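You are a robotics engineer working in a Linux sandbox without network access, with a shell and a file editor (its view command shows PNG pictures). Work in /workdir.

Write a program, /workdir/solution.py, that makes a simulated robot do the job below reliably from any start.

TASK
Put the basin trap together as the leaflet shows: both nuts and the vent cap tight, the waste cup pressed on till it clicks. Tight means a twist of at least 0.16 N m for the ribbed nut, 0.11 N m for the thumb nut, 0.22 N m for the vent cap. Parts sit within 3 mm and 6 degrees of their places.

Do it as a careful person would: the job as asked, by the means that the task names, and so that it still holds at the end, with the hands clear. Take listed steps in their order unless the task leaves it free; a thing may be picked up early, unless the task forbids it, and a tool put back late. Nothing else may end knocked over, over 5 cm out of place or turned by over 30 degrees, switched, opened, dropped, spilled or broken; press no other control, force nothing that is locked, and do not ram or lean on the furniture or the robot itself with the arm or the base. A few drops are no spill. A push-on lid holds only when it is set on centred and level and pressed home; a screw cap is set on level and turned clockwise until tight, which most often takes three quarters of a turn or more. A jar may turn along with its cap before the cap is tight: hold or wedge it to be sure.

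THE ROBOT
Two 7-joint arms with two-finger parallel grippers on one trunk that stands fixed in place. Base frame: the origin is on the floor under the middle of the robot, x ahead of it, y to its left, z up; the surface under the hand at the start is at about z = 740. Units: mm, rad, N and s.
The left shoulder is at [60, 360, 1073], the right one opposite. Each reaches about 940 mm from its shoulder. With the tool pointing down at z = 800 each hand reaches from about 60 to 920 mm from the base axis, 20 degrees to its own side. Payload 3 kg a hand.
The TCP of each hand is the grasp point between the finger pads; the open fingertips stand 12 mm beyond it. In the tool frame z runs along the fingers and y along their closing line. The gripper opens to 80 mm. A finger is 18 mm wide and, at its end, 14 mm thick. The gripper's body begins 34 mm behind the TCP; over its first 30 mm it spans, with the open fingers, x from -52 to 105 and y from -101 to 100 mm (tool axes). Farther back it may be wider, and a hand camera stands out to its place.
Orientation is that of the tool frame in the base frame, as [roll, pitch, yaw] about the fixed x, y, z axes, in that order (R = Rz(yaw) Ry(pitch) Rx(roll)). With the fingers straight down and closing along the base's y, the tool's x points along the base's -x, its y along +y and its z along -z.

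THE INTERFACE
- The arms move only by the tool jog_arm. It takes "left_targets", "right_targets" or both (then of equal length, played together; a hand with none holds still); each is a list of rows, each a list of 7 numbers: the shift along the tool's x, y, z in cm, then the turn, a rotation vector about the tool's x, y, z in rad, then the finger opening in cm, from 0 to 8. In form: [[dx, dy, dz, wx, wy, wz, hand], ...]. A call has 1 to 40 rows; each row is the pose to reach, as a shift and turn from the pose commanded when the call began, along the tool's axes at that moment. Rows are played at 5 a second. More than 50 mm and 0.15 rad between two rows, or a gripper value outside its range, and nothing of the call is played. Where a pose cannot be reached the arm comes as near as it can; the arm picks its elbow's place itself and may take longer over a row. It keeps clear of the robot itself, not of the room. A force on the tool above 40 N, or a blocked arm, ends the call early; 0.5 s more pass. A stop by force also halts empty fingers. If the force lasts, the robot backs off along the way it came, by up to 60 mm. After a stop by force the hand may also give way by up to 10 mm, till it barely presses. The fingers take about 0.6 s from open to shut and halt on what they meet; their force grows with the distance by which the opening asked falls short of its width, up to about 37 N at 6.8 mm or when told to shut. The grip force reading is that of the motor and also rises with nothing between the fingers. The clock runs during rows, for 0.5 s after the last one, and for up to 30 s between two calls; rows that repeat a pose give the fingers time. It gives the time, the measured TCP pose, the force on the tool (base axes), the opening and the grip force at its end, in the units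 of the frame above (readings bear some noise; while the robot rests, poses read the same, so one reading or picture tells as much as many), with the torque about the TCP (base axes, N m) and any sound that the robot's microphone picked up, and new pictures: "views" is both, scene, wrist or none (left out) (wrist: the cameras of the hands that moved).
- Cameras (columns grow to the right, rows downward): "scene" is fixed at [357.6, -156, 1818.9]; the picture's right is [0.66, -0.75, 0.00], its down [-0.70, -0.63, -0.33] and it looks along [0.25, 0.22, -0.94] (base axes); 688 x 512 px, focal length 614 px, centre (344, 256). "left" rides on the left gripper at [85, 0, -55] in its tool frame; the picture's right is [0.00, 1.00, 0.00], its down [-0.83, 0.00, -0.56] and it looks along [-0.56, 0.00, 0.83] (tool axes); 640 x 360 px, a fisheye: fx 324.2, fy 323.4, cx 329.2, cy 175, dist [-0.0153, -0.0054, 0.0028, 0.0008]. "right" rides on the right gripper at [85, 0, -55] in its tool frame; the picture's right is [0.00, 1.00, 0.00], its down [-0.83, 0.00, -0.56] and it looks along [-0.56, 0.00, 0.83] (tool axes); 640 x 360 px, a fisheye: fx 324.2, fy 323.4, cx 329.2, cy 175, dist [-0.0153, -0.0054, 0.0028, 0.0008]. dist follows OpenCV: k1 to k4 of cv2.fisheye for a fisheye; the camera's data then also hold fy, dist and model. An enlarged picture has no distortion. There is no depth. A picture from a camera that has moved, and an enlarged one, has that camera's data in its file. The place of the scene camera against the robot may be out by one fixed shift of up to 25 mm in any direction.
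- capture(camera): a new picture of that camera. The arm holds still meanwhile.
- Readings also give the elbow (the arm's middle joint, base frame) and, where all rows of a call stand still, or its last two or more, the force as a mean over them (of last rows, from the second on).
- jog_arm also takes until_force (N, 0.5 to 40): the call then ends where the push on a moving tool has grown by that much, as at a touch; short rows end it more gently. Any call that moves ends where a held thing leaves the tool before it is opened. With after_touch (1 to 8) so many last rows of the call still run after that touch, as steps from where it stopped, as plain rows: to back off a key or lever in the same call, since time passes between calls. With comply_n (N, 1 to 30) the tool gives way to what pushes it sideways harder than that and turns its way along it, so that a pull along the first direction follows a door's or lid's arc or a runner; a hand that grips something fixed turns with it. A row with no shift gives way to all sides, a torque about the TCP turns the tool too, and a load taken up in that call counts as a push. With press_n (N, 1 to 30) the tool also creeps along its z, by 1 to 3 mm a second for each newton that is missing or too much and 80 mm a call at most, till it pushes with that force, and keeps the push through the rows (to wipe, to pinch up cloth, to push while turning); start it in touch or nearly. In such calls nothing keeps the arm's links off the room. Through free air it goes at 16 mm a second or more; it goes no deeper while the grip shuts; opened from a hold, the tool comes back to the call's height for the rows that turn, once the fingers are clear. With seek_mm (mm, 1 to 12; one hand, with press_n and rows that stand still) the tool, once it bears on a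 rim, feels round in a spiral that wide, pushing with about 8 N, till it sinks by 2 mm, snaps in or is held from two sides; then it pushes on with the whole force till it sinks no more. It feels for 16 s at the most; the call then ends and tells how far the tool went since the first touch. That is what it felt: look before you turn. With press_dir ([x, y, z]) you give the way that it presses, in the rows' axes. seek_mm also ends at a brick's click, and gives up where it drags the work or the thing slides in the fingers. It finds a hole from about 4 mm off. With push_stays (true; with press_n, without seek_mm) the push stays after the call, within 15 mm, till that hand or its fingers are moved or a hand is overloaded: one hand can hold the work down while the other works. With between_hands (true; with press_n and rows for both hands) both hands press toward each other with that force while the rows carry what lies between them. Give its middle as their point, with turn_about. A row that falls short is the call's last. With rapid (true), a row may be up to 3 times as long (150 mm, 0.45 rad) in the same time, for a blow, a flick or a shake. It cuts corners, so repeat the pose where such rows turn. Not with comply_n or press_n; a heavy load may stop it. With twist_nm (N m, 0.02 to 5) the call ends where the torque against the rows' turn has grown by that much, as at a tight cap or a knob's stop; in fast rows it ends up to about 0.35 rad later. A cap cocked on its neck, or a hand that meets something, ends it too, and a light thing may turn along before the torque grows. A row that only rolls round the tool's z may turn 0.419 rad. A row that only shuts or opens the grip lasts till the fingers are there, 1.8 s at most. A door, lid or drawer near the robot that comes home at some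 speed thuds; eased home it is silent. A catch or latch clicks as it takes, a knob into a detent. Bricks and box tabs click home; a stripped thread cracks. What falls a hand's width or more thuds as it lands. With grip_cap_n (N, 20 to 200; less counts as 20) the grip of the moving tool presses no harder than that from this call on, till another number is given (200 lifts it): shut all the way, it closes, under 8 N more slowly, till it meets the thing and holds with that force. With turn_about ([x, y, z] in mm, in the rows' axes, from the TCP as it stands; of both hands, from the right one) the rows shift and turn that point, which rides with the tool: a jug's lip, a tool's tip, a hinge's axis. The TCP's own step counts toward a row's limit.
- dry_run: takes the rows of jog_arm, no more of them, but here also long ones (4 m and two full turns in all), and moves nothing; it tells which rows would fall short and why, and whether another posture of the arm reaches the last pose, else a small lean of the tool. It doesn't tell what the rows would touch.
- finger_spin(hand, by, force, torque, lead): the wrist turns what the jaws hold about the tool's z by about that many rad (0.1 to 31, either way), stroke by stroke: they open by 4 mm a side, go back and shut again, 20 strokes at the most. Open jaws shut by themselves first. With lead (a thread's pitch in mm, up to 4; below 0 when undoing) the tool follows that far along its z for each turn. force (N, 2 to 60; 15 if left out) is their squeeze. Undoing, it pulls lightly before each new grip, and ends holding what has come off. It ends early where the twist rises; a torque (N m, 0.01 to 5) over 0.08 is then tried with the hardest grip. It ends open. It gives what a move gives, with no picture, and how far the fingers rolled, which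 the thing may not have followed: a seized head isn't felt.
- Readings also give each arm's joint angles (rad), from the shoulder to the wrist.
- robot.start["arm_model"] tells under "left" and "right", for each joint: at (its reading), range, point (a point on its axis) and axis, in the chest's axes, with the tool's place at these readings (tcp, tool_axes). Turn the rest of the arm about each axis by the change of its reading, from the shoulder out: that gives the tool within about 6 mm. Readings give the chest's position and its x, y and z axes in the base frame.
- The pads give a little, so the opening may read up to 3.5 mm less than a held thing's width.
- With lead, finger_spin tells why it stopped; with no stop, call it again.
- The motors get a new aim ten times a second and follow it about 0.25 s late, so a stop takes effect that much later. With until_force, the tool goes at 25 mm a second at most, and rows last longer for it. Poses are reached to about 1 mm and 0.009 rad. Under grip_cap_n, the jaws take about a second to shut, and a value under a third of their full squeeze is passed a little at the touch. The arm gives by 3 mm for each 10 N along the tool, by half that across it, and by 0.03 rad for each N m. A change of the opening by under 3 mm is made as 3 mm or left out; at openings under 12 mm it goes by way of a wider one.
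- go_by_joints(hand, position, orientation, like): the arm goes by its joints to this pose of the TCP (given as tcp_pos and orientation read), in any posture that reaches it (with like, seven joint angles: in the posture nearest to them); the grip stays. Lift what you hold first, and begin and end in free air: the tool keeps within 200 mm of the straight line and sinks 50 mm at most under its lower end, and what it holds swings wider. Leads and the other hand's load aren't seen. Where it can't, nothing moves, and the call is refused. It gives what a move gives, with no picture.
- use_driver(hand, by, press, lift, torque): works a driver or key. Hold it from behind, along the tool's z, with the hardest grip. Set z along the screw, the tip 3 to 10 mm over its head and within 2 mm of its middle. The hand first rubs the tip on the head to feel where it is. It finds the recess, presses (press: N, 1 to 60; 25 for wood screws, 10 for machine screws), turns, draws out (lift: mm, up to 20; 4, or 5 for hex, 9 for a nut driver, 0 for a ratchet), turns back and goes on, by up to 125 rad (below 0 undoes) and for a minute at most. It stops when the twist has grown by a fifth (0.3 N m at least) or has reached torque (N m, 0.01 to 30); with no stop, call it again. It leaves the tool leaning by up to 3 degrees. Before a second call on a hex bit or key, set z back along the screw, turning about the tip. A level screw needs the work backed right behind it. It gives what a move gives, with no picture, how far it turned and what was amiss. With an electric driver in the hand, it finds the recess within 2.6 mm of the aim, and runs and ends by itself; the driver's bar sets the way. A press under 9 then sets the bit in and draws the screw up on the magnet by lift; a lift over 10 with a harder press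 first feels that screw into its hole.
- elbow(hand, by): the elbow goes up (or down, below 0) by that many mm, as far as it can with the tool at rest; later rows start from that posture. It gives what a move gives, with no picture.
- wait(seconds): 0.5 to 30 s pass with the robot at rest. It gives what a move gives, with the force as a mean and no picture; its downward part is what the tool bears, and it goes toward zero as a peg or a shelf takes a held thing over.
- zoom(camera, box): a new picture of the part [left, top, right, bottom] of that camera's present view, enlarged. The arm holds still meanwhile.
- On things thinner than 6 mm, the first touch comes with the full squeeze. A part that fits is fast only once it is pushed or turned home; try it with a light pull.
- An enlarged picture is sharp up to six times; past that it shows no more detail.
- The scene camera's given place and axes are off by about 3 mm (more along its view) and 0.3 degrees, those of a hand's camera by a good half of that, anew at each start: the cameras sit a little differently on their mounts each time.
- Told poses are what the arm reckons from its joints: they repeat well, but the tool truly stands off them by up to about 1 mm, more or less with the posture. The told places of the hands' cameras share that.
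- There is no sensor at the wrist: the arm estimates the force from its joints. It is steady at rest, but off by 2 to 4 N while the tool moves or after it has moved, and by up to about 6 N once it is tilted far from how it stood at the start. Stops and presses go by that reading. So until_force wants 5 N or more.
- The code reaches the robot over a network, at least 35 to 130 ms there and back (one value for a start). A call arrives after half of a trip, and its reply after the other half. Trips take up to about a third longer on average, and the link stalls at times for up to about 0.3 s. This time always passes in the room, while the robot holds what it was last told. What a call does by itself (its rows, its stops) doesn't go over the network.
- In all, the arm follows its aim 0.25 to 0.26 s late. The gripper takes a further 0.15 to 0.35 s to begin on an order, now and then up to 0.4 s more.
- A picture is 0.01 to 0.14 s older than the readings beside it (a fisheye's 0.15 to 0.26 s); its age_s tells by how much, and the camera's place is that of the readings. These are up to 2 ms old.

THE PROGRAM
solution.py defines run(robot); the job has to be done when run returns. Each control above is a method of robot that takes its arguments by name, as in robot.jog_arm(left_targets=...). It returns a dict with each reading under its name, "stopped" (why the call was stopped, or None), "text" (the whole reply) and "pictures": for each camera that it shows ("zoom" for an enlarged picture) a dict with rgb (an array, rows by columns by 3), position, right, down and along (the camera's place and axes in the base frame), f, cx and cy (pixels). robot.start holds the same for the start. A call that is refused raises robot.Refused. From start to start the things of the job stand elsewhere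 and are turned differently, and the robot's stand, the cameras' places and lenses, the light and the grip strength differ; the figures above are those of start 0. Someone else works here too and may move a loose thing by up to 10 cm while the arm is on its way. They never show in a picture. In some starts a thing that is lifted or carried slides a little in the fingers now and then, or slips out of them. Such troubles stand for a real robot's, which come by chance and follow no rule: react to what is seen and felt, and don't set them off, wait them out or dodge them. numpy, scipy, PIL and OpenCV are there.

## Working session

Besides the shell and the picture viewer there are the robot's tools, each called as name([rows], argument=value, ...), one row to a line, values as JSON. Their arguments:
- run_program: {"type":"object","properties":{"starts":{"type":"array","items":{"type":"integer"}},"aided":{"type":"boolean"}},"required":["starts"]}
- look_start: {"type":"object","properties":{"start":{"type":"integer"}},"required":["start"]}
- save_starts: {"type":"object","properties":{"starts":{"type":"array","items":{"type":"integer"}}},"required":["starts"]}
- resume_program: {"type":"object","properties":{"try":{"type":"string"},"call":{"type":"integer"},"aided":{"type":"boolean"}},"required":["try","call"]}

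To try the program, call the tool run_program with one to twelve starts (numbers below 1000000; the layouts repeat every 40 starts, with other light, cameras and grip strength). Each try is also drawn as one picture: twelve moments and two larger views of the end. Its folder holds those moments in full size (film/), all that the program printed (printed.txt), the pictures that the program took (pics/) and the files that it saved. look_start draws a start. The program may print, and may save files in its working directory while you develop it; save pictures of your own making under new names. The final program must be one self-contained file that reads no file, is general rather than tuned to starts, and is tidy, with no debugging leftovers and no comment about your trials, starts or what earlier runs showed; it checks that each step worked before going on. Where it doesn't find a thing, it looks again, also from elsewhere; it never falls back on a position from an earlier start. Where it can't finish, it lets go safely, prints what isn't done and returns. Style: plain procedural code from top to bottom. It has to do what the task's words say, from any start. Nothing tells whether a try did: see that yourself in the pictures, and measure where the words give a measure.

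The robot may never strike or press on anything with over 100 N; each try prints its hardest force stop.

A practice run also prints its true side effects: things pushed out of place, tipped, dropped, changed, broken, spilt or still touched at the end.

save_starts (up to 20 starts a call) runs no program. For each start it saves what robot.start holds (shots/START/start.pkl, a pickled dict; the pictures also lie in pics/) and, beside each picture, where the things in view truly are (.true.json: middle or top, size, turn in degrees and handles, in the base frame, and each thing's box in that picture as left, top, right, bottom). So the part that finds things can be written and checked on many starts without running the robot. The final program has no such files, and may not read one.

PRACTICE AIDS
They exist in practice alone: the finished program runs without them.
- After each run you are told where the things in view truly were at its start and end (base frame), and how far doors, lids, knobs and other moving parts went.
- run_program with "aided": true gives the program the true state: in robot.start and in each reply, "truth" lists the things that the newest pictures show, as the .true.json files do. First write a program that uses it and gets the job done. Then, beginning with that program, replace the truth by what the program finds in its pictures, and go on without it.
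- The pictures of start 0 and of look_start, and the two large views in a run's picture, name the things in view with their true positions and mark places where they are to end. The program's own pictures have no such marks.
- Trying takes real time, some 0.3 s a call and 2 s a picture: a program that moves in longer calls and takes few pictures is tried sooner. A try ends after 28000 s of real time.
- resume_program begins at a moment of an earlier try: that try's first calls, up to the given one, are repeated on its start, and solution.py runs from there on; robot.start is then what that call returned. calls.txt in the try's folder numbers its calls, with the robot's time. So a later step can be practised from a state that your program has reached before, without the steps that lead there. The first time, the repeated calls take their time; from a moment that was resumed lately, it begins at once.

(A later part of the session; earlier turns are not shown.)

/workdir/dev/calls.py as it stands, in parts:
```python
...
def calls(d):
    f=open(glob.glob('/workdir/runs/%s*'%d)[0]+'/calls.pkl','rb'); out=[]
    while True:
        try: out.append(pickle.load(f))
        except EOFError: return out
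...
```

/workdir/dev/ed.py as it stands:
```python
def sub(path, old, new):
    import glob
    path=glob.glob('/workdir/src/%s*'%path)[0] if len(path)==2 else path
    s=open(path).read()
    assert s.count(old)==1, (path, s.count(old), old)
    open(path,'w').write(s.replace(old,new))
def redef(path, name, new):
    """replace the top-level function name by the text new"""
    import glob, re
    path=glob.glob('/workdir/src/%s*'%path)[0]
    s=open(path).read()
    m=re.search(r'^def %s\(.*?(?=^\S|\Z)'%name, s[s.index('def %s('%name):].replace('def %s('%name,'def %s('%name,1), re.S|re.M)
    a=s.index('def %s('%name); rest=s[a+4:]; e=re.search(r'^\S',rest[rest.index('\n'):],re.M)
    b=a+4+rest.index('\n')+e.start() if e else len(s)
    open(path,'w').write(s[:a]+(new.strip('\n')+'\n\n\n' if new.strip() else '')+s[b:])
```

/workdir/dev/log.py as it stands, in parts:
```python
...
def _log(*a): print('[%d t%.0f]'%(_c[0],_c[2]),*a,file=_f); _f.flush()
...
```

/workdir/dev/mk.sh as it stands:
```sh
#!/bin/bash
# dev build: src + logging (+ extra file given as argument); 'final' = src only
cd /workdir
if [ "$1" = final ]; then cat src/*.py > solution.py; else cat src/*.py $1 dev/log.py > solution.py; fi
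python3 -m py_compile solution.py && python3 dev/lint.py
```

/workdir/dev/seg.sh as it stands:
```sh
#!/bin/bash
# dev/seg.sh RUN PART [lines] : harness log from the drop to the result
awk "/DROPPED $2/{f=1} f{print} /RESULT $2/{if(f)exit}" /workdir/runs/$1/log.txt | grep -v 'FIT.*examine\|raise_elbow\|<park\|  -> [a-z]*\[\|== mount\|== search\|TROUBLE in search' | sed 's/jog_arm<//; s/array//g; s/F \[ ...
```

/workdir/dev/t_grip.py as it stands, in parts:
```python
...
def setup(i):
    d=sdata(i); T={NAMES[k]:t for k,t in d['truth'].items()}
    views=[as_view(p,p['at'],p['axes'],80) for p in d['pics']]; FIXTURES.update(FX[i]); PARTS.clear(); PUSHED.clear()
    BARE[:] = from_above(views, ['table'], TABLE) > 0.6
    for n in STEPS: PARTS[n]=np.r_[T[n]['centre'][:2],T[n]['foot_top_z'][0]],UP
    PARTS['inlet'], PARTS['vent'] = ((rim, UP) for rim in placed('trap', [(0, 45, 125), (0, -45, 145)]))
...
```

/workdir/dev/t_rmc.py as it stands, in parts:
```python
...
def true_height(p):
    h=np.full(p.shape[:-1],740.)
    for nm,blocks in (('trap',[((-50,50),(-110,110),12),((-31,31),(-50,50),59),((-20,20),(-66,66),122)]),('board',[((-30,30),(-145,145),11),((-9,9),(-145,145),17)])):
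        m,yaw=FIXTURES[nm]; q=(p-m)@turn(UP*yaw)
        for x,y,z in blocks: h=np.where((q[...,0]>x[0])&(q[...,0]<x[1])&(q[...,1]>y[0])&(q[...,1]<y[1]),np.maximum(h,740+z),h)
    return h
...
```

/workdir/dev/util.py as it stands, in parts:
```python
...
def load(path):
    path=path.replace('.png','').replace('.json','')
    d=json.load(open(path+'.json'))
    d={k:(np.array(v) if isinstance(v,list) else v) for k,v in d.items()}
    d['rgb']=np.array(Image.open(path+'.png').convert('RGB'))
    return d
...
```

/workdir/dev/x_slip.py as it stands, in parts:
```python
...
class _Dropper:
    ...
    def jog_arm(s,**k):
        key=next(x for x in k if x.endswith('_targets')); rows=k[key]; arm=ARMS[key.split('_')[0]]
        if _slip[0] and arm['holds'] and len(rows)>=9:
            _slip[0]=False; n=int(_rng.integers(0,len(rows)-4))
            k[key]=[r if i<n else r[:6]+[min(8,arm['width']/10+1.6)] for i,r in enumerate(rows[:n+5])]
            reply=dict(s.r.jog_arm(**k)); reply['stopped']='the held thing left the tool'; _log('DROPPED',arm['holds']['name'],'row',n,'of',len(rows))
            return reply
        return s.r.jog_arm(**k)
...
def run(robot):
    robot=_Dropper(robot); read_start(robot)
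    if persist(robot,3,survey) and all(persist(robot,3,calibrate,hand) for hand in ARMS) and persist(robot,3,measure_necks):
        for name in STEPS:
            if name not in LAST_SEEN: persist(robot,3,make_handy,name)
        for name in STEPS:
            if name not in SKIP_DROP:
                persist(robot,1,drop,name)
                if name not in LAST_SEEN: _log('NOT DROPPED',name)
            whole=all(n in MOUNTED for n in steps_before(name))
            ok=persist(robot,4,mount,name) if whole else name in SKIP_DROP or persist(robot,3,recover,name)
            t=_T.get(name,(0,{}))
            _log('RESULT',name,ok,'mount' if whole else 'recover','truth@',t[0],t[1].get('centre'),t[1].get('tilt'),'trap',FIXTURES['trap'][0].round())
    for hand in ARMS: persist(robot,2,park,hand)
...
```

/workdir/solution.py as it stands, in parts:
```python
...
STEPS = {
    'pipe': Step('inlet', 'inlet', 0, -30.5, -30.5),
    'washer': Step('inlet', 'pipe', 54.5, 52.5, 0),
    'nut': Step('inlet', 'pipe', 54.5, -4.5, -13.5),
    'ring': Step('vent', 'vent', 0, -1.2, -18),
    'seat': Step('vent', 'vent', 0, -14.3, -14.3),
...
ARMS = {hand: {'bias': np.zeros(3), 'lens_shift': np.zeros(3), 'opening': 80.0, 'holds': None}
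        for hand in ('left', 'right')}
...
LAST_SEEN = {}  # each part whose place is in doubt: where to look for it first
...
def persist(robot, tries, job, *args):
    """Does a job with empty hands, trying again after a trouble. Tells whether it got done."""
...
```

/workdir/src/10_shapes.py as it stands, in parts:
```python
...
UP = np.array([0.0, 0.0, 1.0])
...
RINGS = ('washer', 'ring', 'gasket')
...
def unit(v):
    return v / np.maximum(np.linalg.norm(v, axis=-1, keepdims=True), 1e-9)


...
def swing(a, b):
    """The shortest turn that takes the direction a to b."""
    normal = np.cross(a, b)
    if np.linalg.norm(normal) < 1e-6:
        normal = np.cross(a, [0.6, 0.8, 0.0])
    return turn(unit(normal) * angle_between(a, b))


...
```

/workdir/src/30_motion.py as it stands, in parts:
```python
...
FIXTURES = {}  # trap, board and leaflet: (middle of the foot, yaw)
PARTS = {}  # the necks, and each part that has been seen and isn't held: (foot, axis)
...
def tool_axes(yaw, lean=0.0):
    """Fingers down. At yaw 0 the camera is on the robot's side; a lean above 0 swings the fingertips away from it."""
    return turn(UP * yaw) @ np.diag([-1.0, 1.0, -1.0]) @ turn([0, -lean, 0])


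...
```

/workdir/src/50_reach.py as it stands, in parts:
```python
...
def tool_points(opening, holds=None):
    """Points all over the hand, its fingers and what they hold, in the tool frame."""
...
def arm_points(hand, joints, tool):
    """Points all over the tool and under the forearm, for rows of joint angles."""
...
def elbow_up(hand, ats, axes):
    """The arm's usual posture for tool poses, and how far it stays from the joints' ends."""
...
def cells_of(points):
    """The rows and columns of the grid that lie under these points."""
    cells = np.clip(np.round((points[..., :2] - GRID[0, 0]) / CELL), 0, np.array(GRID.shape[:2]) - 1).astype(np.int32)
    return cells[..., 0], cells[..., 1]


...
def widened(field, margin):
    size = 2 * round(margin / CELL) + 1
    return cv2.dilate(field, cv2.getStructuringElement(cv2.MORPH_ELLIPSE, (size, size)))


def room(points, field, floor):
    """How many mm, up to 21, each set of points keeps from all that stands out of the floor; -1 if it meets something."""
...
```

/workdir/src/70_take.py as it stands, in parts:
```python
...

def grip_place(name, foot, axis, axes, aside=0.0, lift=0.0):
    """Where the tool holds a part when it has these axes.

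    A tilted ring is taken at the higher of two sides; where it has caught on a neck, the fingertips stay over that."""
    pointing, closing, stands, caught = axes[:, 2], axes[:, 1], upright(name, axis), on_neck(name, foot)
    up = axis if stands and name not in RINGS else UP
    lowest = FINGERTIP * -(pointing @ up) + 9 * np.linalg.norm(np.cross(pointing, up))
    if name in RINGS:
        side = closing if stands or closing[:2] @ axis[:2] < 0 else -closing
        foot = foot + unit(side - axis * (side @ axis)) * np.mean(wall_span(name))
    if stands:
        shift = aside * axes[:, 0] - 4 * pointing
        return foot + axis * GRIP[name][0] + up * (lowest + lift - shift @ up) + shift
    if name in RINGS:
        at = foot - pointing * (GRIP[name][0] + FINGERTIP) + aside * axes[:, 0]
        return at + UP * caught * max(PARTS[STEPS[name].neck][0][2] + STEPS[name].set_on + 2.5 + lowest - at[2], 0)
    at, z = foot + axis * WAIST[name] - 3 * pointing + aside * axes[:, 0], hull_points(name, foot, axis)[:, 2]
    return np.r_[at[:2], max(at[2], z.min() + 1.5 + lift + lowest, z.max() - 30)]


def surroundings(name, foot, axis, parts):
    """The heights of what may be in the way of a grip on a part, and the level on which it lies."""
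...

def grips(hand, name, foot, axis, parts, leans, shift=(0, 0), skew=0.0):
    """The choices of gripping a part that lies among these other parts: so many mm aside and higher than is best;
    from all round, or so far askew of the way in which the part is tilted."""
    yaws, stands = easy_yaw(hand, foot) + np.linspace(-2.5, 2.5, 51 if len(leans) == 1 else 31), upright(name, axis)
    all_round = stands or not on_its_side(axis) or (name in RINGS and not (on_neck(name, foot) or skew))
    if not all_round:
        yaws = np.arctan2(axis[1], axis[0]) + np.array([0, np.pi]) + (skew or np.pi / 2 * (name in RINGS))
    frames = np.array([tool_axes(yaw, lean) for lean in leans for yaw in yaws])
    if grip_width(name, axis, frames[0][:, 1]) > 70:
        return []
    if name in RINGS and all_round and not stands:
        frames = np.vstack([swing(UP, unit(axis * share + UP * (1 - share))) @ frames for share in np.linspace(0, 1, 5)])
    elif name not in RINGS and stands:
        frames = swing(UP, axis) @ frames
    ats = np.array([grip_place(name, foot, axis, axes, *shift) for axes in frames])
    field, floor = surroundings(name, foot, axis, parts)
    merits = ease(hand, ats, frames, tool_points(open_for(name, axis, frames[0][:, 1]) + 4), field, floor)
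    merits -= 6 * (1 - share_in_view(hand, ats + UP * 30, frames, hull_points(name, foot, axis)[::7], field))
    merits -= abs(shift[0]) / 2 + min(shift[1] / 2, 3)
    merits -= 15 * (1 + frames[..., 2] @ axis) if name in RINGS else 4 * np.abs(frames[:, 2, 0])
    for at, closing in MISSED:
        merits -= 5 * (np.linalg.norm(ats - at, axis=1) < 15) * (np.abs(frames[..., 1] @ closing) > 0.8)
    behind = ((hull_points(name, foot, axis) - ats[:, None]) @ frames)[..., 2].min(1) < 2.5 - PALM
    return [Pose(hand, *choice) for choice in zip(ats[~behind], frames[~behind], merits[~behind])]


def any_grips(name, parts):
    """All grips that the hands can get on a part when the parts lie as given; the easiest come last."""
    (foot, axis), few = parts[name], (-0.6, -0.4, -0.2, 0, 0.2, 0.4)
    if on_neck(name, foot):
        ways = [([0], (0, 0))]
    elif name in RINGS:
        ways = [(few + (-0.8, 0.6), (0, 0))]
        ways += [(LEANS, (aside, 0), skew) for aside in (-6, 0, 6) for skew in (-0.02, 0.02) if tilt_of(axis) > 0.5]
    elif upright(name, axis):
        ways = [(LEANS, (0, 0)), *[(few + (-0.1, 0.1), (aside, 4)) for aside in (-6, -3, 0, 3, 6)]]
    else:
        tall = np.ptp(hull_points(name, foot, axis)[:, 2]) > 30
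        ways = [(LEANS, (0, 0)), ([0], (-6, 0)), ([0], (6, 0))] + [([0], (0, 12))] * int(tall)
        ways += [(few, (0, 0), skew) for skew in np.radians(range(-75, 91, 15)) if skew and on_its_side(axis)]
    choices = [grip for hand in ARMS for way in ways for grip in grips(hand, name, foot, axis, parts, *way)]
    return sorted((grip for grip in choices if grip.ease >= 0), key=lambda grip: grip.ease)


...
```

```bash
cd /workdir; python3 - <<'E'
import sys; sys.path.insert(0,'dev')
from ed import *
sub('70','''def grip_place(name, foot, axis, axes, aside=0.0, lift=0.0):
    """Where the tool holds a part when it has these axes.

    A tilted ring is taken at the higher of two sides; where it has caught on a neck, the fingertips stay over that."""''',
'''def grip_place(name, foot, axis, axes, aside=0.0, lift=0.0, high=True):
    """Where the tool holds a part when it has these axes.

    A tilted ring is taken at its higher or its lower side; where it has caught on a neck, the fingertips stay over that."""''')
sub('70',"side = closing if stands or closing[:2] @ axis[:2] < 0 else -closing","side = closing if stands or (closing[:2] @ axis[:2] < 0) == high else -closing")
sub('70',"""    if name in RINGS and all_round and not stands:
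        frames = np.vstack([swing(UP, unit(axis * share + UP * (1 - share))) @ frames for share in np.linspace(0, 1, 5)])
    elif name not in RINGS and stands:
        frames = swing(UP, axis) @ frames
    ats = np.array([grip_place(name, foot, axis, axes, *shift) for axes in frames])
""","""    high = np.ones(len(frames), bool)
    if name in RINGS and all_round and not stands:
        frames = np.vstack([swing(UP, unit(axis * s + UP * (1 - s))) @ frames for s in (0, 0.25, 0.5, 0.75, 1, 0)])
        high = np.r_[np.tile(high, 5), ~high]
    elif name not in RINGS and stands:
        frames = swing(UP, axis) @ frames
    ats = np.array([grip_place(name, foot, axis, axes, *shift, side) for axes, side in zip(frames, high)])
""")
E
dev/mk.sh final; python3 dev/t_case.py 404:gasket 401:washer 406:washer 413:gasket 413:strainer 400:ring; sed -i 's/(-9,9),(-145,145),17/(-8,8),(-145,145),17/' dev/t_rmc.py; (timeout 560 python3 dev/t_rmc.py 8 0 4 6 > /tmp/a.txt 2>&1 & timeout 560 python3 dev/t_rmc.py 8 1 13 8 > /tmp/b.txt 2>&1; wait); cat /tmp/a.txt /tmp/b.txt | cut -c1-170
```

```text
unused: []
longest line 124
404:gasket tilt 10 board [ -36. -137.    5.] trap [ 20. 214.   5.] leaflet [-359.  217.    5.]
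   straight left at-foot [21. -8. 16.] closing.tilt 0.60 tooltilt 10 ease 28.9 board [ -19. -152.   21.]
   straight left at-foot [-18.  15.  13.] closing.tilt 0.25 tooltilt 0 ease 28.3 board [ -48. -116.   18.]
   straight left at-foot [ 13. -20.  14.] closing.tilt 0.04 tooltilt 0 ease 28.1 board [ -30. -160.   19.]
401:washer tilt 24 board [   0. -169.    6.] trap [ 43. 109.   6.] leaflet [-212.  256.    6.]
   straight right at-foot [-14.  -2.  19.] closing.tilt 0.81 tooltilt 12 ease 28.8 board [ -14. -171.   26.]
   straight left at-foot [16. -8. 14.] closing.tilt 0.07 tooltilt 18 ease 28.7 board [  16. -177.   20.]
   straight left at-foot [  2. -12.  19.] closing.tilt 0.78 tooltilt 24 ease 28.6 board [   3. -181.   25.]
406:washer tilt 26 board [ -21. -143.    8.] trap [ 41. 131.   8.] leaflet [-254.  208.    8.]
   straight left at-foot [ 8.  6. 20.] closing.tilt 0.84 tooltilt 26 ease 29.2 board [ -14. -136.   28.]
   straight left at-foot [11. -6. 21.] closing.tilt 0.92 tooltilt 13 ease 28.5 board [  -9. -147.   29.]
   straight left at-foot [ 8.  6. 20.] closing.tilt 0.84 tooltilt 26 ease 24.2 board [ -14. -136.   28.]
413:gasket tilt 10 board [ -40. -114.    5.] trap [ 30. 155.   5.] leaflet [-205.  296.    5.]
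   straight left at-foot [-21. -11.   9.] closing.tilt 1.00 tooltilt 0 ease 28.4 board [ -63. -115.   15.]
   straight left at-foot [-14.  19.  13.] closing.tilt 0.20 tooltilt 0 ease 27.6 board [-45. -90.  18.]
   straight left at-foot [-21. -11.   9.] closing.tilt 1.00 tooltilt 0 ease 23.4 board [ -63. -115.   15.]
413:strainer tilt 180 board [ -85. -106.   11.] trap [-15. 144.  11.] leaflet [-249.  283.   11.]
   any 0 []
400:ring tilt 54 board [ 85. -60.  18.] trap [ 17. 205.  18.] leaflet [-219.  305.   18.]
   any 150 left at-foot [13. -4. 29.] closing.tilt 0.97 tooltilt 0 ease 18.7 board [ 98. -58.  47.]
0 ring FAIL 0 trap [ 30. -87.  14.] board [ 228. -316.   14.] tilt 6 [-0.03  0.1   0.99] 
0 ring FAIL 0 trap [ 40. -61.  27.] board [ 225. -289.   27.] tilt 45 [ 0.5  -0.5   0.71] 
0 ring FAIL 0 trap [ 76. -67.   0.] board [ 260. -278.    0.] tilt 0 [0. 0. 1.] 
0 ring FAIL 0 trap [-26. -96.  12.] board [ 181. -349.   12.] tilt 0 [0. 0. 1.] 
layout 0 [690.  71.] failed 4 of 24 tilted 13
4 washer FAIL 0 trap [46. 47. 30.] board [ -71. -295.   30.] tilt 66 [-0.91  0.    0.41] 
4 ring FAIL 0 trap [ 13. -74.  35.] board [-143. -397.   35.] tilt 84 [0.   0.99 0.1 ] 
4 gasket FAIL 0 trap [63. 78.  8.] board [ -45. -271.    8.] tilt 14 [0.26 0.   0.97] 
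layout 4 [687. -31.] failed 7 of 48 tilted 27
6 ring FAIL 0 trap [-38. -83.  12.] board [ -62. -367.   12.] tilt 0 [0. 0. 1.] 
6 ring FAIL 0 trap [-56. -44.   9.] board [ -87. -331.    9.] tilt 21 [-0.36  0.    0.93] 
layout 6 [639.  23.] failed 9 of 72 tilted 39
1 ring FAIL 0 trap [  1. -80.  32.] board [ -41. -356.   32.] tilt 63 [0.   0.89 0.45] 
layout 1 [591. -79.] failed 1 of 24 tilted 16
13 washer FAIL 0 trap [138. 118.   0.] board [  43. -185.    0.] tilt 0 [0. 0. 1.] 
13 ring FAIL 0 trap [ 42. -60.  22.] board [-118. -309.   22.] tilt 45 [ 0.68 -0.18  0.71] 
13 gasket FAIL 0 trap [85. 92.  0.] board [ -16. -188.    0.] tilt 0 [0. 0. 1.] 
layout 13 [738. -28.] failed 4 of 48 tilted 26
8 washer FAIL 0 trap [-44.  73.  12.] board [ -30. -242.   12.] tilt 0 [0. 0. 1.] 
8 washer FAIL 0 trap [78. 51.  0.] board [  92. -226.    0.] tilt 0 [0. 0. 1.] 
8 washer FAIL 0 trap [-42. -30.  32.] board [   3. -340.   32.] tilt 81 [0.99 0.   0.16] 
8 ring FAIL 0 trap [ 16. -78.  33.] board [  73. -367.   33.] tilt 72 [0.   0.95 0.31] 
layout 8 [690. -28.] failed 8 of 72 tilted 41
```

```bash
cd /workdir; python3 - <<'E'
import sys; sys.path.insert(0,'dev')
from ed import *
sub('70',"side = closing if stands or (closing[:2] @ axis[:2] < 0) == high else -closing","side = closing if (stands or closing[:2] @ axis[:2] < 0) == high else -closing")
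sub('70',"""    high = np.ones(len(frames), bool)
    if name in RINGS and all_round and not stands:
        frames = np.vstack([swing(UP, unit(axis * s + UP * (1 - s))) @ frames for s in (0, 0.25, 0.5, 0.75, 1, 0)])
        high = np.r_[np.tile(high, 5), ~high]
    elif name not in RINGS and stands:
        frames = swing(UP, axis) @ frames
    ats = np.array([grip_place(name, foot, axis, axes, *shift, side) for axes, side in zip(frames, high)])
""","""    if name in RINGS and all_round and high and not stands:
        frames = np.vstack([swing(UP, unit(axis * share + UP * (1 - share))) @ frames for share in np.linspace(0, 1, 5)])
    elif name not in RINGS and stands:
        frames = swing(UP, axis) @ frames
    ats = np.array([grip_place(name, foot, axis, axes, *shift, high) for axes in frames])
""")
sub('70',"def grips(hand, name, foot, axis, parts, leans, shift=(0, 0), skew=0.0):","def grips(hand, name, foot, axis, parts, leans, shift=(0, 0), skew=0.0, high=True):")
sub('70',"""        ways = [(few + (-0.8, 0.6), (0, 0))]
""","""        ways = [(few + (-0.8, 0.6, 0.8), (0, 0), 0, high) for high in (True, False)]
""")
E
dev/mk.sh final; python3 dev/t_case.py 413:gasket 417:ring;  (timeout 560 python3 dev/t_rmc.py 8 0 4 6 > /tmp/a.txt 2>&1 & timeout 560 python3 dev/t_rmc.py 8 1 13 8 > /tmp/b.txt 2>&1; wait); cat /tmp/a.txt /tmp/b.txt | cut -c1-170
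```

```text
unused: []
longest line 124
413:gasket tilt 10 board [ -40. -114.    5.] trap [ 30. 155.   5.] leaflet [-205.  296.    5.]
   any 16 left at-foot [-21. -11.   9.] closing.tilt 1.00 tooltilt 0 ease 21.2 board [ -63. -115.   15.]
417:ring tilt 29 board [ -34. -369.   11.] trap [132. -57.  11.] leaflet [-105.   80.   11.]
   any 0 []
0 ring FAIL 0 trap [ 30. -87.  14.] board [ 228. -316.   14.] tilt 6 [-0.03  0.1   0.99] 
0 ring FAIL 0 trap [ 40. -61.  27.] board [ 225. -289.   27.] tilt 45 [ 0.5  -0.5   0.71] 
0 ring FAIL 0 trap [ 76. -67.   0.] board [ 260. -278.    0.] tilt 0 [0. 0. 1.] 
0 ring FAIL 0 trap [-26. -96.  12.] board [ 181. -349.   12.] tilt 0 [0. 0. 1.] 
layout 0 [690.  71.] failed 4 of 24 tilted 13
4 washer FAIL 0 trap [46. 47. 30.] board [ -71. -295.   30.] tilt 66 [-0.91  0.    0.41] 
4 ring FAIL 0 trap [ 13. -74.  35.] board [-143. -397.   35.] tilt 84 [0.   0.99 0.1 ] 
4 gasket FAIL 0 trap [63. 78.  8.] board [ -45. -271.    8.] tilt 14 [0.26 0.   0.97] 
layout 4 [687. -31.] failed 7 of 48 tilted 27
6 ring FAIL 0 trap [-38. -83.  12.] board [ -62. -367.   12.] tilt 0 [0. 0. 1.] 
6 ring FAIL 0 trap [-56. -44.   9.] board [ -87. -331.    9.] tilt 21 [-0.36  0.    0.93] 
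layout 6 [639.  23.] failed 9 of 72 tilted 39
1 ring FAIL 0 trap [  1. -80.  32.] board [ -41. -356.   32.] tilt 63 [0.   0.89 0.45] 
layout 1 [591. -79.] failed 1 of 24 tilted 16
13 ring FAIL 0 trap [ 42. -60.  22.] board [-118. -309.   22.] tilt 45 [ 0.68 -0.18  0.71] 
13 gasket FAIL 0 trap [85. 92.  0.] board [ -16. -188.    0.] tilt 0 [0. 0. 1.] 
layout 13 [738. -28.] failed 3 of 48 tilted 26
8 washer FAIL 0 trap [78. 51.  0.] board [  92. -226.    0.] tilt 0 [0. 0. 1.] 
8 washer FAIL 0 trap [-42. -30.  32.] board [   3. -340.   32.] tilt 81 [0.99 0.   0.16] 
8 ring FAIL 0 trap [ 16. -78.  33.] board [  73. -367.   33.] tilt 72 [0.   0.95 0.31] 
layout 8 [690. -28.] failed 6 of 72 tilted 41
```

```bash
cd /workdir; python3 - <<'E'
import sys; sys.path.insert(0,'dev')
from t_grip import *
F=pickle.load(open('/tmp/rfails_0.pkl','rb'))
for b in F:
    n,P,FXs,M,i=pickle.loads(b)
    loc=(P[n][0]-FXs['trap'][0]).round()
    if abs(loc[0]+38)>1.5 and abs(loc[0]+26)>1.5: continue
    setup(i); PARTS.clear(); PARTS.update(P); FIXTURES.update(FXs); foot,axis=PARTS[n]; print(i,loc)
    field,floor=surroundings(n,foot,axis,PARTS)
    for lean in (0.4,0.6,0.8):
      for yaw in (-0.3,0,0.3):
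        ax=tool_axes(yaw,lean); at=grip_place(n,foot,axis,ax,0,0,False); hand='right'; j,lw=elbow_up(hand,at[None],ax[None]); P=arm_points(hand,j,tool_points(20))
        t=widened(field,3)[cells_of(P[0])]; d=P[0,:,2]-np.where(t>floor+.5,t+3,floor); k=d.argmin()
        print(lean,yaw,(at-FIXTURES['trap'][0]).round(),lw,room(P,field,floor),d[k].round(1),(P[0,k]-FIXTURES['trap'][0]).round(),((P[0,k]-at)@ax).round())
E
```

```text
0 [-26. -96.  12.]
0.4 -0.3 [ -33. -115.   28.] [0.85] [-1.] -115.6 [-25. -91.  15.] [ 5. 25. 12.]
0.4 0 [ -27. -116.   28.] [0.71] [-1.] -113.8 [ -23. -131.   17.] [  0. -15.  12.]
0.4 0.3 [ -21. -115.   28.] [0.64] [-1.] -117.3 [ -19. -136.   14.] [  9. -20.  12.]
0.6 -0.3 [ -34. -114.   29.] [0.5] [-1.] -114.8 [-25. -96.  16.] [ 5. 20. 12.]
0.6 0 [ -28. -116.   29.] [0.47] [-1.] -114.8 [ -25. -131.   16.] [  5. -15.  12.]
0.6 0.3 [ -22. -116.   29.] [0.34] [-1.] -117.4 [ -17. -135.   14.] [  9. -20.  12.]
0.8 -0.3 [ -35. -114.   28.] [0.14] [-1.] -117.4 [-25. -91.  14.] [ 9. 25. 12.]
0.8 0 [ -29. -116.   28.] [0.26] [-1.] -114.2 [ -23. -131.   17.] [  5. -15.  12.]
0.8 0.3 [ -23. -116.   28.] [0.06] [-1.] -117.4 [ -15. -134.   14.] [  9. -20.  12.]
6 [-38. -83.  12.]
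0.4 -0.3 [ -45. -102.   28.] [0.7] [-1.] -85.3 [-25. -25.  63.] [-11.  80. -33.]
0.4 0 [ -40. -103.   28.] [0.56] [-1.] -40.8 [ -19. -120.   90.] [-43. -17. -49.]
0.4 0.3 [ -34. -103.   28.] [0.48] [-1.] -113.8 [ -22. -125.   17.] [  0. -25.  12.]
0.6 -0.3 [ -46. -102.   29.] [0.32] [-1.] -107.2 [-25. -82.  24.] [-9. 25. 12.]
0.6 0 [ -40. -103.   29.] [0.31] [-1.] -32.6 [ -25. -120.   98.] [-52. -17. -49.]
0.6 0.3 [ -34. -103.   29.] [0.18] [-1.] -114.8 [ -24. -126.   16.] [  5. -25.  12.]
0.8 -0.3 [ -47. -102.   28.] [0.] [-1.] -104.5 [-25. -82.  27.] [-9. 25. 12.]
0.8 0 [ -41. -103.   28.] [0.09] [-1.] -22.1 [-133. -116.  -10.] [ 92. -13. -39.]
0.8 0.3 [ -35. -103.   28.] [-1.] [-1.] -126.0 [ -25. -124.    5.] [ 15. -23.  19.]
```

```bash
cd /workdir; python3 - <<'E'
s=open('dev/x_slip.py').read()
s=s.replace("n=int(_rng.integers(0,len(rows)-4))","n=int(_rng.integers(1,min(6,len(rows)-4)))")
a=s.index("        for name in STEPS:\n            if name not in LAST_SEEN: persist")
s=s[:a]+'''        for name in ('washer','ring','gasket','strainer'):
            persist(robot,1,drop,name)
            if name not in LAST_SEEN: _log('NOT DROPPED',name)
            ok=persist(robot,4,recover,name); t=_T.get(name,(0,{}))
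            _log('RESULT',name,ok,'truth@',t[0],t[1].get('centre'),t[1].get('tilt'),'trap',FIXTURES['trap'][0].round())
    for hand in ARMS: persist(robot,2,park,hand)
'''
open('dev/x_slip2.py','w').write(s)
E
dev/mk.sh dev/x_slip2.py
```

```text
unused: []
longest line 150
```

run_program(starts=[444,446,453,480,481,488], aided=true)

```text
start 444: the program ran to its end; ended at 620 s after 246 calls; force stops 0; side effects: trap washer on the floor; picture: runs/055_start444/film.png
truly, at the start (base frame, mm): inlet pipe middle [706.0, 130.0, 782.0], turned -123.0 degrees; blue washer middle [740.0, 213.0, 761.0], turned -70.0 degrees; red ring middle [659.0, 438.0, 759.0], turned -70.0 degrees; valve seat middle [611.0, -194.0, 752.0], turned 180.0 degrees; valve float middle [558.0, -59.0, 756.0], turned 3.0 degrees; black gasket middle [714.0, 286.0, 760.0], turned -70.0 degrees; strainer middle [685.0, 366.0, 762.0], turned -70.0 degrees; drain cover middle [748.0, -412.0, 751.0], turned 162.0 degrees; ribbed nut middle [491.0, -75.0, 753.0], turned 37.0 degrees; vent cap middle [684.0, -222.0, 761.0], turned 8.0 degrees; waste cup middle [503.0, 132.0, 774.0], turned -60.0 degrees; thumb nut middle [612.0, -482.0, 746.0], turned -58.0 degrees; ribbed board middle [700.0, 324.0, 748.0], turned -70.0 degrees
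truly, at the end (base frame, mm): inlet pipe middle [706.0, 130.0, 782.0], turned -123.0 degrees; red ring middle [540.0, 21.0, 742.0], turned -50.0 degrees; valve seat middle [611.0, -194.0, 752.0], turned 180.0 degrees; valve float middle [558.0, -59.0, 756.0], turned 3.0 degrees; black gasket middle [660.0, 204.0, 743.0], turned -57.0 degrees; strainer middle [600.0, 201.0, 745.0], turned -121.0 degrees; drain cover middle [748.0, -412.0, 751.0], turned 162.0 degrees; ribbed nut middle [491.0, -75.0, 753.0], turned 37.0 degrees; vent cap middle [684.0, -222.0, 761.0], turned 8.0 degrees; waste cup middle [503.0, 131.0, 774.0], turned -56.0 degrees; thumb nut middle [612.0, -482.0, 746.0], turned -58.0 degrees
Trouble: the blue washer slipped out of the fingers.
Trouble: the blue washer is not to be seen.
Trouble: the blue washer is not to be seen.
Trouble: the blue washer is not to be seen.
Trouble: the blue washer is not to be seen.
Trouble: the red ring slipped out of the fingers.
Trouble: the black gasket slipped out of the fingers.
Trouble: the black gasket slipped out of the fingers.

start 446: the program ran to its end; ended at 772 s after 330 calls; force stops 3, the hardest at 40 N; side effects: none; picture: runs/055_start446/film.png
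truly, at the start (base frame, mm): inlet pipe middle [502.0, 172.0, 782.0], turned 30.0 degrees; blue washer middle [709.0, 171.0, 761.0], turned -99.0 degrees; red ring middle [748.0, 408.0, 759.0], turned -99.0 degrees; valve seat middle [793.0, -298.0, 752.0], turned 85.0 degrees; valve float middle [593.0, -209.0, 756.0], turned 88.0 degrees; black gasket middle [722.0, 248.0, 760.0], turned -99.0 degrees; strainer middle [735.0, 332.0, 762.0], turned -99.0 degrees; drain cover middle [779.0, -95.0, 751.0], turned -153.0 degrees; ribbed nut middle [574.0, 251.0, 753.0], turned 46.0 degrees; vent cap middle [609.0, -138.0, 761.0], turned 1.0 degrees; waste cup middle [593.0, 446.0, 774.0], turned -40.0 degrees; thumb nut middle [461.0, -71.0, 746.0], turned -75.0 degrees; ribbed board middle [728.0, 288.0, 748.0], turned -99.0 degrees; leaflet middle [945.0, -35.0, 873.0], turned -86.0 degrees
truly, at the end (base frame, mm): inlet pipe middle [502.0, 172.0, 782.0], turned 30.0 degrees; blue washer middle [479.0, 49.0, 744.0], turned 143.0 degrees; red ring middle [477.0, 294.0, 745.0], turned -116.0 degrees; valve seat middle [793.0, -298.0, 752.0], turned 85.0 degrees; valve float middle [593.0, -209.0, 756.0], turned 88.0 degrees; black gasket middle [569.0, 350.0, 743.0], turned -128.0 degrees; strainer middle [483.0, 291.0, 745.0], turned -106.0 degrees; drain cover middle [779.0, -95.0, 751.0], turned -153.0 degrees; ribbed nut middle [574.0, 251.0, 753.0], turned 46.0 degrees; vent cap middle [609.0, -138.0, 761.0], turned 1.0 degrees; waste cup middle [593.0, 446.0, 774.0], turned -40.0 degrees; thumb nut middle [461.0, -71.0, 746.0], turned -75.0 degrees
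Trouble: the blue washer slipped out of the fingers.
Trouble: the red ring slipped out of the fingers.
Trouble: the red ring is not where it should be.
Trouble: the red ring is not where it should be.
Trouble: the red ring is not where it should be.
Trouble: the red ring is not where it should be.
Trouble: the black gasket slipped out of the fingers.
Trouble: the strainer is not where it should be.
Trouble: the strainer is not where it should be.
Trouble: the strainer is not where it should be.
Trouble: the strainer is not where it should be.
Trouble: the strainer is not where it should be.

start 453: the program ran to its end; ended at 749 s after 272 calls; force stops 1, the hardest at 40 N; side effects: none; picture: runs/055_start453/film.png
truly, at the start (base frame, mm): inlet pipe middle [586.0, 279.0, 782.0], turned 83.0 degrees; blue washer middle [812.0, 138.0, 761.0], turned -65.0 degrees; red ring middle [712.0, 356.0, 759.0], turned -65.0 degrees; valve seat middle [589.0, -119.0, 752.0], turned -178.0 degrees; valve float middle [599.0, -440.0, 756.0], turned -163.0 degrees; black gasket middle [779.0, 209.0, 760.0], turned -65.0 degrees; strainer middle [744.0, 286.0, 762.0], turned -65.0 degrees; drain cover middle [661.0, -335.0, 751.0], turned 113.0 degrees; ribbed nut middle [608.0, 9.0, 753.0], turned -63.0 degrees; vent cap middle [792.0, -250.0, 761.0], turned -106.0 degrees; waste cup middle [606.0, 418.0, 774.0], turned -146.0 degrees; thumb nut middle [698.0, -182.0, 746.0], turned -144.0 degrees; ribbed board middle [762.0, 245.0, 748.0], turned -65.0 degrees; leaflet middle [965.0, -177.0, 873.0], turned -92.0 degrees
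truly, at the end (base frame, mm): inlet pipe middle [586.0, 279.0, 782.0], turned 83.0 degrees; blue washer middle [834.0, 170.0, 751.0], turned -75.0 degrees; red ring middle [600.0, 140.0, 742.0], turned -3.0 degrees; valve seat middle [589.0, -119.0, 752.0], turned -178.0 degrees; valve float middle [599.0, -440.0, 756.0], turned -163.0 degrees; black gasket middle [660.0, 231.0, 743.0], turned -79.0 degrees; strainer middle [600.0, -219.0, 745.0], turned 132.0 degrees; drain cover middle [661.0, -335.0, 751.0], turned 113.0 degrees; ribbed nut middle [608.0, 9.0, 753.0], turned -63.0 degrees; vent cap middle [792.0, -250.0, 761.0], turned -106.0 degrees; waste cup middle [606.0, 418.0, 774.0], turned -146.0 degrees; thumb nut middle [698.0, -182.0, 746.0], turned -144.0 degrees
Trouble: the blue washer slipped out of the fingers.
Trouble: no hand gets at the blue washer.
Trouble: no hand gets at the blue washer.
Trouble: no hand gets at the blue washer.
Trouble: no hand gets at the blue washer.
Trouble: the red ring slipped out of the fingers.
Trouble: the black gasket slipped out of the fingers.
Trouble: the strainer slipped out of the fingers.
Trouble: no hand gets at the strainer.
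Trouble: no hand gets at the strainer.
Trouble: the strainer is not where it should be.

start 480: the program ran to its end; ended at 412 s after 188 calls; force stops 0; side effects: none; picture: runs/055_start480/film.png
truly, at the start (base frame, mm): inlet pipe middle [583.0, 31.0, 782.0], turned -175.0 degrees; blue washer middle [606.0, 263.0, 761.0], turned -116.0 degrees; red ring middle [710.0, 480.0, 759.0], turned -116.0 degrees; valve seat middle [567.0, -47.0, 752.0], turned -84.0 degrees; valve float middle [631.0, 144.0, 756.0], turned -103.0 degrees; black gasket middle [640.0, 334.0, 760.0], turned -116.0 degrees; strainer middle [677.0, 410.0, 762.0], turned -116.0 degrees; drain cover middle [554.0, -300.0, 751.0], turned 43.0 degrees; ribbed nut middle [510.0, 86.0, 753.0], turned -22.0 degrees; vent cap middle [493.0, -218.0, 761.0], turned -15.0 degrees; waste cup middle [807.0, 482.0, 774.0], turned 58.0 degrees; ribbed board middle [657.0, 370.0, 748.0], turned -116.0 degrees
truly, at the end (base frame, mm): inlet pipe middle [583.0, 31.0, 782.0], turned -175.0 degrees; blue washer middle [510.0, 201.0, 744.0], turned -122.0 degrees; red ring middle [721.0, 260.0, 742.0], turned -128.0 degrees; valve seat middle [567.0, -47.0, 752.0], turned -84.0 degrees; valve float middle [630.0, 143.0, 756.0], turned -105.0 degrees; black gasket middle [511.0, 320.0, 743.0], turned -143.0 degrees; strainer middle [781.0, 350.0, 745.0], turned -133.0 degrees; drain cover middle [554.0, -300.0, 751.0], turned 43.0 degrees; ribbed nut middle [510.0, 86.0, 753.0], turned -22.0 degrees; vent cap middle [493.0, -218.0, 761.0], turned -15.0 degrees; waste cup middle [807.0, 482.0, 774.0], turned 58.0 degrees; thumb nut middle [780.0, 20.0, 746.0], turned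 127.0 degrees
Trouble: the blue washer slipped out of the fingers.
Trouble: the red ring slipped out of the fingers.
Trouble: the black gasket slipped out of the fingers.
Trouble: the strainer slipped out of the fingers.

start 481: the program ran to its end; ended at 580 s after 232 calls; force stops 0; side effects: none; picture: runs/055_start481/film.png
truly, at the start (base frame, mm): inlet pipe middle [417.0, 343.0, 782.0], turned 98.0 degrees; blue washer middle [631.0, 79.0, 761.0], turned -91.0 degrees; red ring middle [635.0, 319.0, 759.0], turned -91.0 degrees; valve seat middle [688.0, -69.0, 752.0], turned 99.0 degrees; valve float middle [497.0, -141.0, 756.0], turned 135.0 degrees; black gasket middle [632.0, 157.0, 760.0], turned -91.0 degrees; strainer middle [634.0, 242.0, 762.0], turned -91.0 degrees; drain cover middle [624.0, -471.0, 751.0], turned 79.0 degrees; ribbed nut middle [740.0, 192.0, 753.0], turned 164.0 degrees; vent cap middle [426.0, -263.0, 761.0], turned -51.0 degrees; waste cup middle [526.0, 279.0, 774.0], turned 92.0 degrees; thumb nut middle [472.0, -74.0, 746.0], turned 115.0 degrees; leaflet middle [877.0, -193.0, 873.0], turned -81.0 degrees; ribbed board middle [633.0, 197.0, 748.0], turned -91.0 degrees
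truly, at the end (base frame, mm): inlet pipe middle [417.0, 343.0, 782.0], turned 98.0 degrees; blue washer middle [449.0, 18.0, 744.0], turned -119.0 degrees; red ring middle [420.0, -132.0, 742.0], turned -87.0 degrees; valve seat middle [688.0, -69.0, 752.0], turned 99.0 degrees; valve float middle [497.0, -141.0, 756.0], turned 135.0 degrees; black gasket middle [510.0, 109.0, 743.0], turned -113.0 degrees; strainer middle [420.0, 139.0, 745.0], turned -65.0 degrees; drain cover middle [624.0, -471.0, 751.0], turned 79.0 degrees; ribbed nut middle [740.0, 192.0, 753.0], turned 164.0 degrees; vent cap middle [426.0, -263.0, 761.0], turned -51.0 degrees; waste cup middle [526.0, 279.0, 774.0], turned 92.0 degrees; thumb nut middle [472.0, -74.0, 746.0], turned 115.0 degrees
Trouble: the blue washer slipped out of the fingers.
Trouble: the red ring slipped out of the fingers.
Trouble: the black gasket slipped out of the fingers.
Trouble: the strainer is not where it should be.

start 488: the program ran to its end; ended at 871 s after 343 calls; force stops 0; side effects: none; picture: runs/055_start488/film.png
truly, at the start (base frame, mm): inlet pipe middle [588.0, 406.0, 782.0], turned 39.0 degrees; blue washer middle [716.0, 156.0, 761.0], turned -108.0 degrees; red ring middle [791.0, 384.0, 759.0], turned -108.0 degrees; valve seat middle [826.0, -232.0, 752.0], turned -39.0 degrees; valve float middle [836.0, -118.0, 756.0], turned 28.0 degrees; black gasket middle [740.0, 230.0, 760.0], turned -108.0 degrees; strainer middle [767.0, 311.0, 762.0], turned -108.0 degrees; drain cover middle [667.0, -409.0, 751.0], turned 4.0 degrees; ribbed nut middle [620.0, 167.0, 753.0], turned 85.0 degrees; vent cap middle [646.0, -269.0, 761.0], turned -11.0 degrees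; waste cup middle [851.0, 483.0, 774.0], turned 49.0 degrees; thumb nut middle [612.0, -175.0, 746.0], turned 123.0 degrees
truly, at the end (base frame, mm): inlet pipe middle [588.0, 406.0, 782.0], turned 39.0 degrees; blue washer middle [540.0, 20.0, 744.0], turned -67.0 degrees; red ring middle [817.0, 304.0, 749.0], turned -128.0 degrees; valve seat middle [826.0, -232.0, 752.0], turned -39.0 degrees; valve float middle [836.0, -118.0, 756.0], turned 28.0 degrees; black gasket middle [541.0, -100.0, 743.0], turned -97.0 degrees; strainer middle [807.0, 300.0, 751.0], turned -121.0 degrees; drain cover middle [667.0, -409.0, 751.0], turned 4.0 degrees; ribbed nut middle [620.0, 167.0, 753.0], turned 85.0 degrees; vent cap middle [646.0, -269.0, 761.0], turned -11.0 degrees; waste cup middle [851.0, 483.0, 774.0], turned 49.0 degrees; thumb nut middle [612.0, -175.0, 746.0], turned 123.0 degrees
Trouble: the blue washer slipped out of the fingers.
Trouble: the red ring slipped out of the fingers.
Trouble: the red ring is not where it should be.
Trouble: the red ring is not where it should be.
Trouble: the red ring is not where it should be.
Trouble: the red ring is not where it should be.
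Trouble: the black gasket slipped out of the fingers.
Trouble: the strainer is not to be seen.
Trouble: the strainer is not to be seen.
Trouble: the strainer is not where it should be.
Trouble: the strainer is not where it should be.
Trouble: the strainer is not where it should be.
```

```bash
cd /workdir; for a in "446 ring 34" "488 ring 26" "453 strainer 30"; do set -- $a; echo "#### $1 $2"; dev/seg.sh 055_start$1 $2 200 | grep -v 'let_go\|loosen\|  -> True\|== bring' | head -$3 | cut -c1-140; done
```

```text
#### 446 ring
[115 t289] DROPPED ring row 2 of 25
[124 t309]   -> (([729.55, 335.45, 757.08]), ([-0., -0.,  1.]))
[124 t309]   -> False
[126 t326]   FIT 31 aim_at strainer [736.27 331.91 756.44] up 60 col 0.44  true [735.0, 332.0, 762.0] tilt 0
[127 t328] take  l [736.4 332.2 790.5] w 28.6   
[128 t330] take  l [735.7 332.  777.3] w 28.6  {'until_force': 8} 
[129 t331] take  l [735.7 332.  777.5] w 14.6   
[130 t333] take  l [735.6 333.2 802.3] w 14.6   
[132 t339] put_down  l [479.5 290.  760.4] w 14.6  {'until_force': 6} ['TOUCH']
[136 t347]   FIT 32 aim_at ring [719.27 331.89 762.62] up -97 col 0.05  true [473.0, 294.0, 745.0] tilt 0
[145 t366]   -> (([473.81, 294.23, 740.04]), ([-0., -0.,  1.]))
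[148 t378]   FIT 41 aim_at ring [475.06 294.2  742.34] up 59 col 0.88  true [473.0, 294.0, 745.0] tilt 0
[149 t380] take  l [470.9 313.8 766.8] w 15.3   
[150 t381] take  l [471.2 313.5 763.4] w 15.3  {'until_force': 5} ['TOUCH']
[151 t382] take  l [471.2 313.5 763.4] w 15.3   
[152 t384] take  l [470.  313.9 789.4] w 15.3   
[162 t404]   -> (([474.28, 293.98, 740.06]), ([ 0., -0.,  1.]))
[164 t412]   FIT 50 aim_at ring [474.49 294.12 742.57] up 67 col 0.92  true [474.0, 294.0, 745.0] tilt 0
[165 t413] take  l [491.4 303.3 766.5] w 15.3   
[166 t414] take  l [492.6 303.5 763.2] w 15.3  {'until_force': 5} ['TOUCH']
[167 t416] take  l [491.8 302.5 763.2] w 15.3   
[168 t417] take  l [491.3 303.4 790. ] w 15.3   
[177 t436]   -> (([474.63, 293.79, 740.06]), ([ 0., -0.,  1.]))
[179 t444]   FIT 59 aim_at ring [475.02 293.87 742.48] up 68 col 0.89  true [474.0, 294.0, 745.0] tilt 0
[180 t446] take  l [485.5 310.4 766.8] w 15.9   
[181 t447] take  l [485.7 310.3 763.3] w 15.9  {'until_force': 5} ['TOUCH']
[182 t449] take  l [485.7 310.3 763.3] w 15.9   
[183 t450] take  l [485.3 310.  789.8] w 15.9   
[183 t450] RESULT ring False truth@ 183 [474.0, 294.0, 745.0] 0 trap [640.  20. 740.]
#### 488 ring
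[100 t252] DROPPED ring row 2 of 25
[109 t271]   -> (([775.4 , 320.4 , 763.17]), ([0.22, 0.17, 0.96]))
[111 t279]   FIT 32 aim_at ring [775.41 320.11 762.27] up 81 col 0.93  true [776.0, 320.0, 765.0] tilt 16
[112 t281] take  l [761.7 311.5 794.8] w 20.7   
[113 t283] take  l [761.6 312.1 783.1] w 20.7  {'until_force': 5} ['TOUCH']
[114 t284] take  l [761.5 310.4 783.9] w 20.7   
[115 t285] take  l [761.2 310.9 785.1] w 0.0   
[116 t287] take  l [761.2 311.  785.1] w 21.1   
[117 t288] take  l [761.7 311.  809.3] w 21.1   
[126 t306]   -> (([808.26, 307.54, 747.08]), ([ 0.31, -0.1 ,  0.95]))
[128 t324]   FIT 43 aim_at ring [808.2  307.4  748.17] up 73 col 0.92  true [809.0, 307.0, 751.0] tilt 19
[129 t326] take  l [808.1 287.1 777.2] w 21.1   
[130 t327] take  l [808.1 287.6 770.2] w 21.1  {'until_force': 5} ['TOUCH']
[131 t329] take  l [808.1 287.5 770.2] w 21.1   
[132 t330] take  l [806.7 286.6 801.2] w 21.1   
[132 t330] !! TROUBLE in bring the red ring is not where it should be
[141 t347]   -> (([808.36, 307.33, 747.03]), ([ 0.31, -0.1 ,  0.95]))
[143 t363]   FIT 54 aim_at ring [808.94 307.89 748.11] up 74 col 0.92  true [809.0, 307.0, 751.0] tilt 19
[144 t365] take  l [807.9 288.  776.8] w 21.1   
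[145 t366] take  l [808.9 287.9 769.9] w 21.1  {'until_force': 5} ['TOUCH']
[146 t368] take  l [808.1 288.7 770.4] w 21.1   
[147 t369] take  l [807.9 287.7 800.7] w 21.1   
[147 t369] !! TROUBLE in bring the red ring is not where it should be
[156 t387]   -> (([808.27, 307.82, 747.05]), ([ 0.31, -0.1 ,  0.95]))
[158 t405]   FIT 65 aim_at ring [808.18 308.25 748.67] up 74 col 0.91  true [809.0, 307.0, 751.0] tilt 19
[159 t406] take  l [808.1 289.  777.2] w 21.1   
#### 453 strainer
[201 t565] DROPPED strainer row 2 of 20
[210 t584]   -> (([739.76, 220.1 , 750.86]), ([ 0.29,  0.13, -0.95]))
[210 t584]   -> False
[219 t608]   -> (([739.46, 220.02, 751.28]), ([ 0.29,  0.13, -0.95]))
[219 t608]   -> False
[228 t632]   -> (([743.21, 221.59, 745.75]), ([-0.34, -0.15,  0.93]))
[230 t649]   FIT 87 aim_at strainer [740.66 220.32 748.98] up 72 col 0.71  true [739.0, 220.0, 754.0] tilt 19
[231 t651] take  l [739.4 217.7 777.3] w 29.8   
[232 t653] take  l [739.  217.5 767. ] w 29.8  {'until_force': 8} ['TOUCH']
[233 t654] take  l [739.1 217.4 767.1] w 29.8   
[234 t655] take  l [738.9 218.2 789.1] w 29.8   
[234 t655] !! TROUBLE in bring the strainer is not where it should be
[243 t673]   -> (([743.08, 221.63, 745.7 ]), ([-0.34, -0.15,  0.93]))
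[245 t691]   FIT 92 aim_at strainer [740.74 219.65 748.98] up 69 col 0.71  true [739.0, 220.0, 754.0] tilt 19
[246 t693] take  l [737.5 214.5 779.1] w 29.8   
[247 t694] take  l [737.3 214.4 765.6] w 29.8  {'until_force': 8} 
[248 t696] take  l [737.3 214.4 765.6] w 14.6   
[249 t697] take  l [737.2 215.1 791.7] w 14.6   
[253 t708] put_down  l [ 599.8 -219.9  758. ] w 14.6  {'until_force': 6} 
[260 t726]   FIT 93 aim_at strainer [ 603.9  -221.52  739.44] up 53 col 0.81  true [604.0, -221.0, 745.0] tilt 0
[261 t728] take  r [ 602.7 -220.7  769.1] w 29.8   
[262 t730] take  r [ 602.8 -220.6  756.3] w 29.8  {'until_force': 8} 
[263 t731] take  r [ 603.9 -221.4  756.7] w 14.4   
[264 t733] take  r [ 603.1 -221.5  781. ] w 14.4   
[265 t734] recover  r [ 603.2 -221.6  820.5] w 14.4   
[266 t734]   FIT 94 check_load strainer [ 603.47 -222.5   802.97] up 32 col 0.73  true [603.0, -222.0, 809.0] tilt 0
[266 t734] RESULT strainer True truth@ 266 [603.0, -222.0, 809.0] 0 trap [740. -31. 740.]
```

```bash
cd /workdir; python3 - <<'E'
import cv2,numpy as np,glob,pickle
from scipy.spatial.transform import Rotation as R
fs=['488/fit_032_ring','488/fit_043_ring','446/fit_041_ring','453/fit_087_strainer']
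for r,n,w in (('453','washer','examine'),('446','strainer','aim_at')):
    L=[l for l in open(f'runs/055_start{r}/log.txt') if 'FIT' in l and f'{w} {n} ' in l]
    L=sorted(L[-9:],key=lambda l:float(l.split('share')[1].split()[0])); print(L[-1][:170])
    k=int(L[-1].split('FIT')[1].split()[0]); fs.append(f'{r}/fit_{k:03d}_{n}')
ims=[cv2.resize(cv2.imread('runs/055_start%s.jpg'%f),(400,400)) for f in fs]
cv2.imwrite('pics/m.png',np.vstack([np.hstack(ims[:3]),np.hstack(ims[3:6])]))
f=open('runs/055_start488/calls.pkl','rb')
while 1:
    n,name,who,k,r=pickle.load(f)
    if n in(113,130): print(n,r['left_tcp_pos'],R.from_euler('xyz',r['left_orientation']).as_matrix().T.round(2).tolist())
    if n>130: break
E
grep -h 'above 40\|force on the tool\|blocked' runs/055_start446/log.txt runs/055_start453/log.txt | cut -c1-200
```

```text
[103 t314]   FIT 49 examine washer [830.75 167.73 747.48] d(tool) [-0.  0.  0.] tilt [-2.7 23.4] up 24 share 0.99 sup 85 col 0.92  true [832.0, 169.0, 752.0] tilt 24

[126 t326]   FIT 31 aim_at strainer [736.27 331.91 756.44] d(tool) [-1.1 -3.4  0.5] tilt [-0.1  0.2] up 0 share 0.92 sup 60 col 0.44  true [735.0, 332.0, 762.0] tilt 0

113 [761.6, 312.1, 783.1] [[-0.59, 0.8, -0.01], [0.79, 0.58, -0.21], [-0.16, -0.13, -0.98]]
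130 [808.1, 287.6, 770.2] [[-0.96, 0.18, 0.2], [0.19, 0.98, 0.0], [-0.2, 0.04, -0.98]]
[260 t616] jog_arm<take  l [482.8 290.8 759.9] w 31.2 F [ 0.3  0.  -0.4]  ['stopped in row 1 (left hand): the force on the tool passed its limit at 40 N (the readings are from after the stop); the com
[303 t712] jog_arm<take  l [483.2 290.8 760.4] w 29.9 F [-0.2 -0.3 -1.5]  ['stopped in row 3 (left hand): the force on the tool passed its limit at 40 N (the readings are from after the stop); the com
[326 t763] jog_arm<take  l [484.5 289.5 760.6] w 29.6 F [ 0.8 -0.7 -0.1]  ['stopped in row 2 (left hand): the force on the tool passed its limit at 40 N (the readings are from after the stop); the com
[268 t739] jog_arm<put_down  r [ 599.5 -219.1  756.9] w 14.4 F [ 0.5  0.5 -0.6] {'until_force': 6} ['stopped in row 7 (right hand): the force on the tool passed its limit at 40 N (the readings are fro
```

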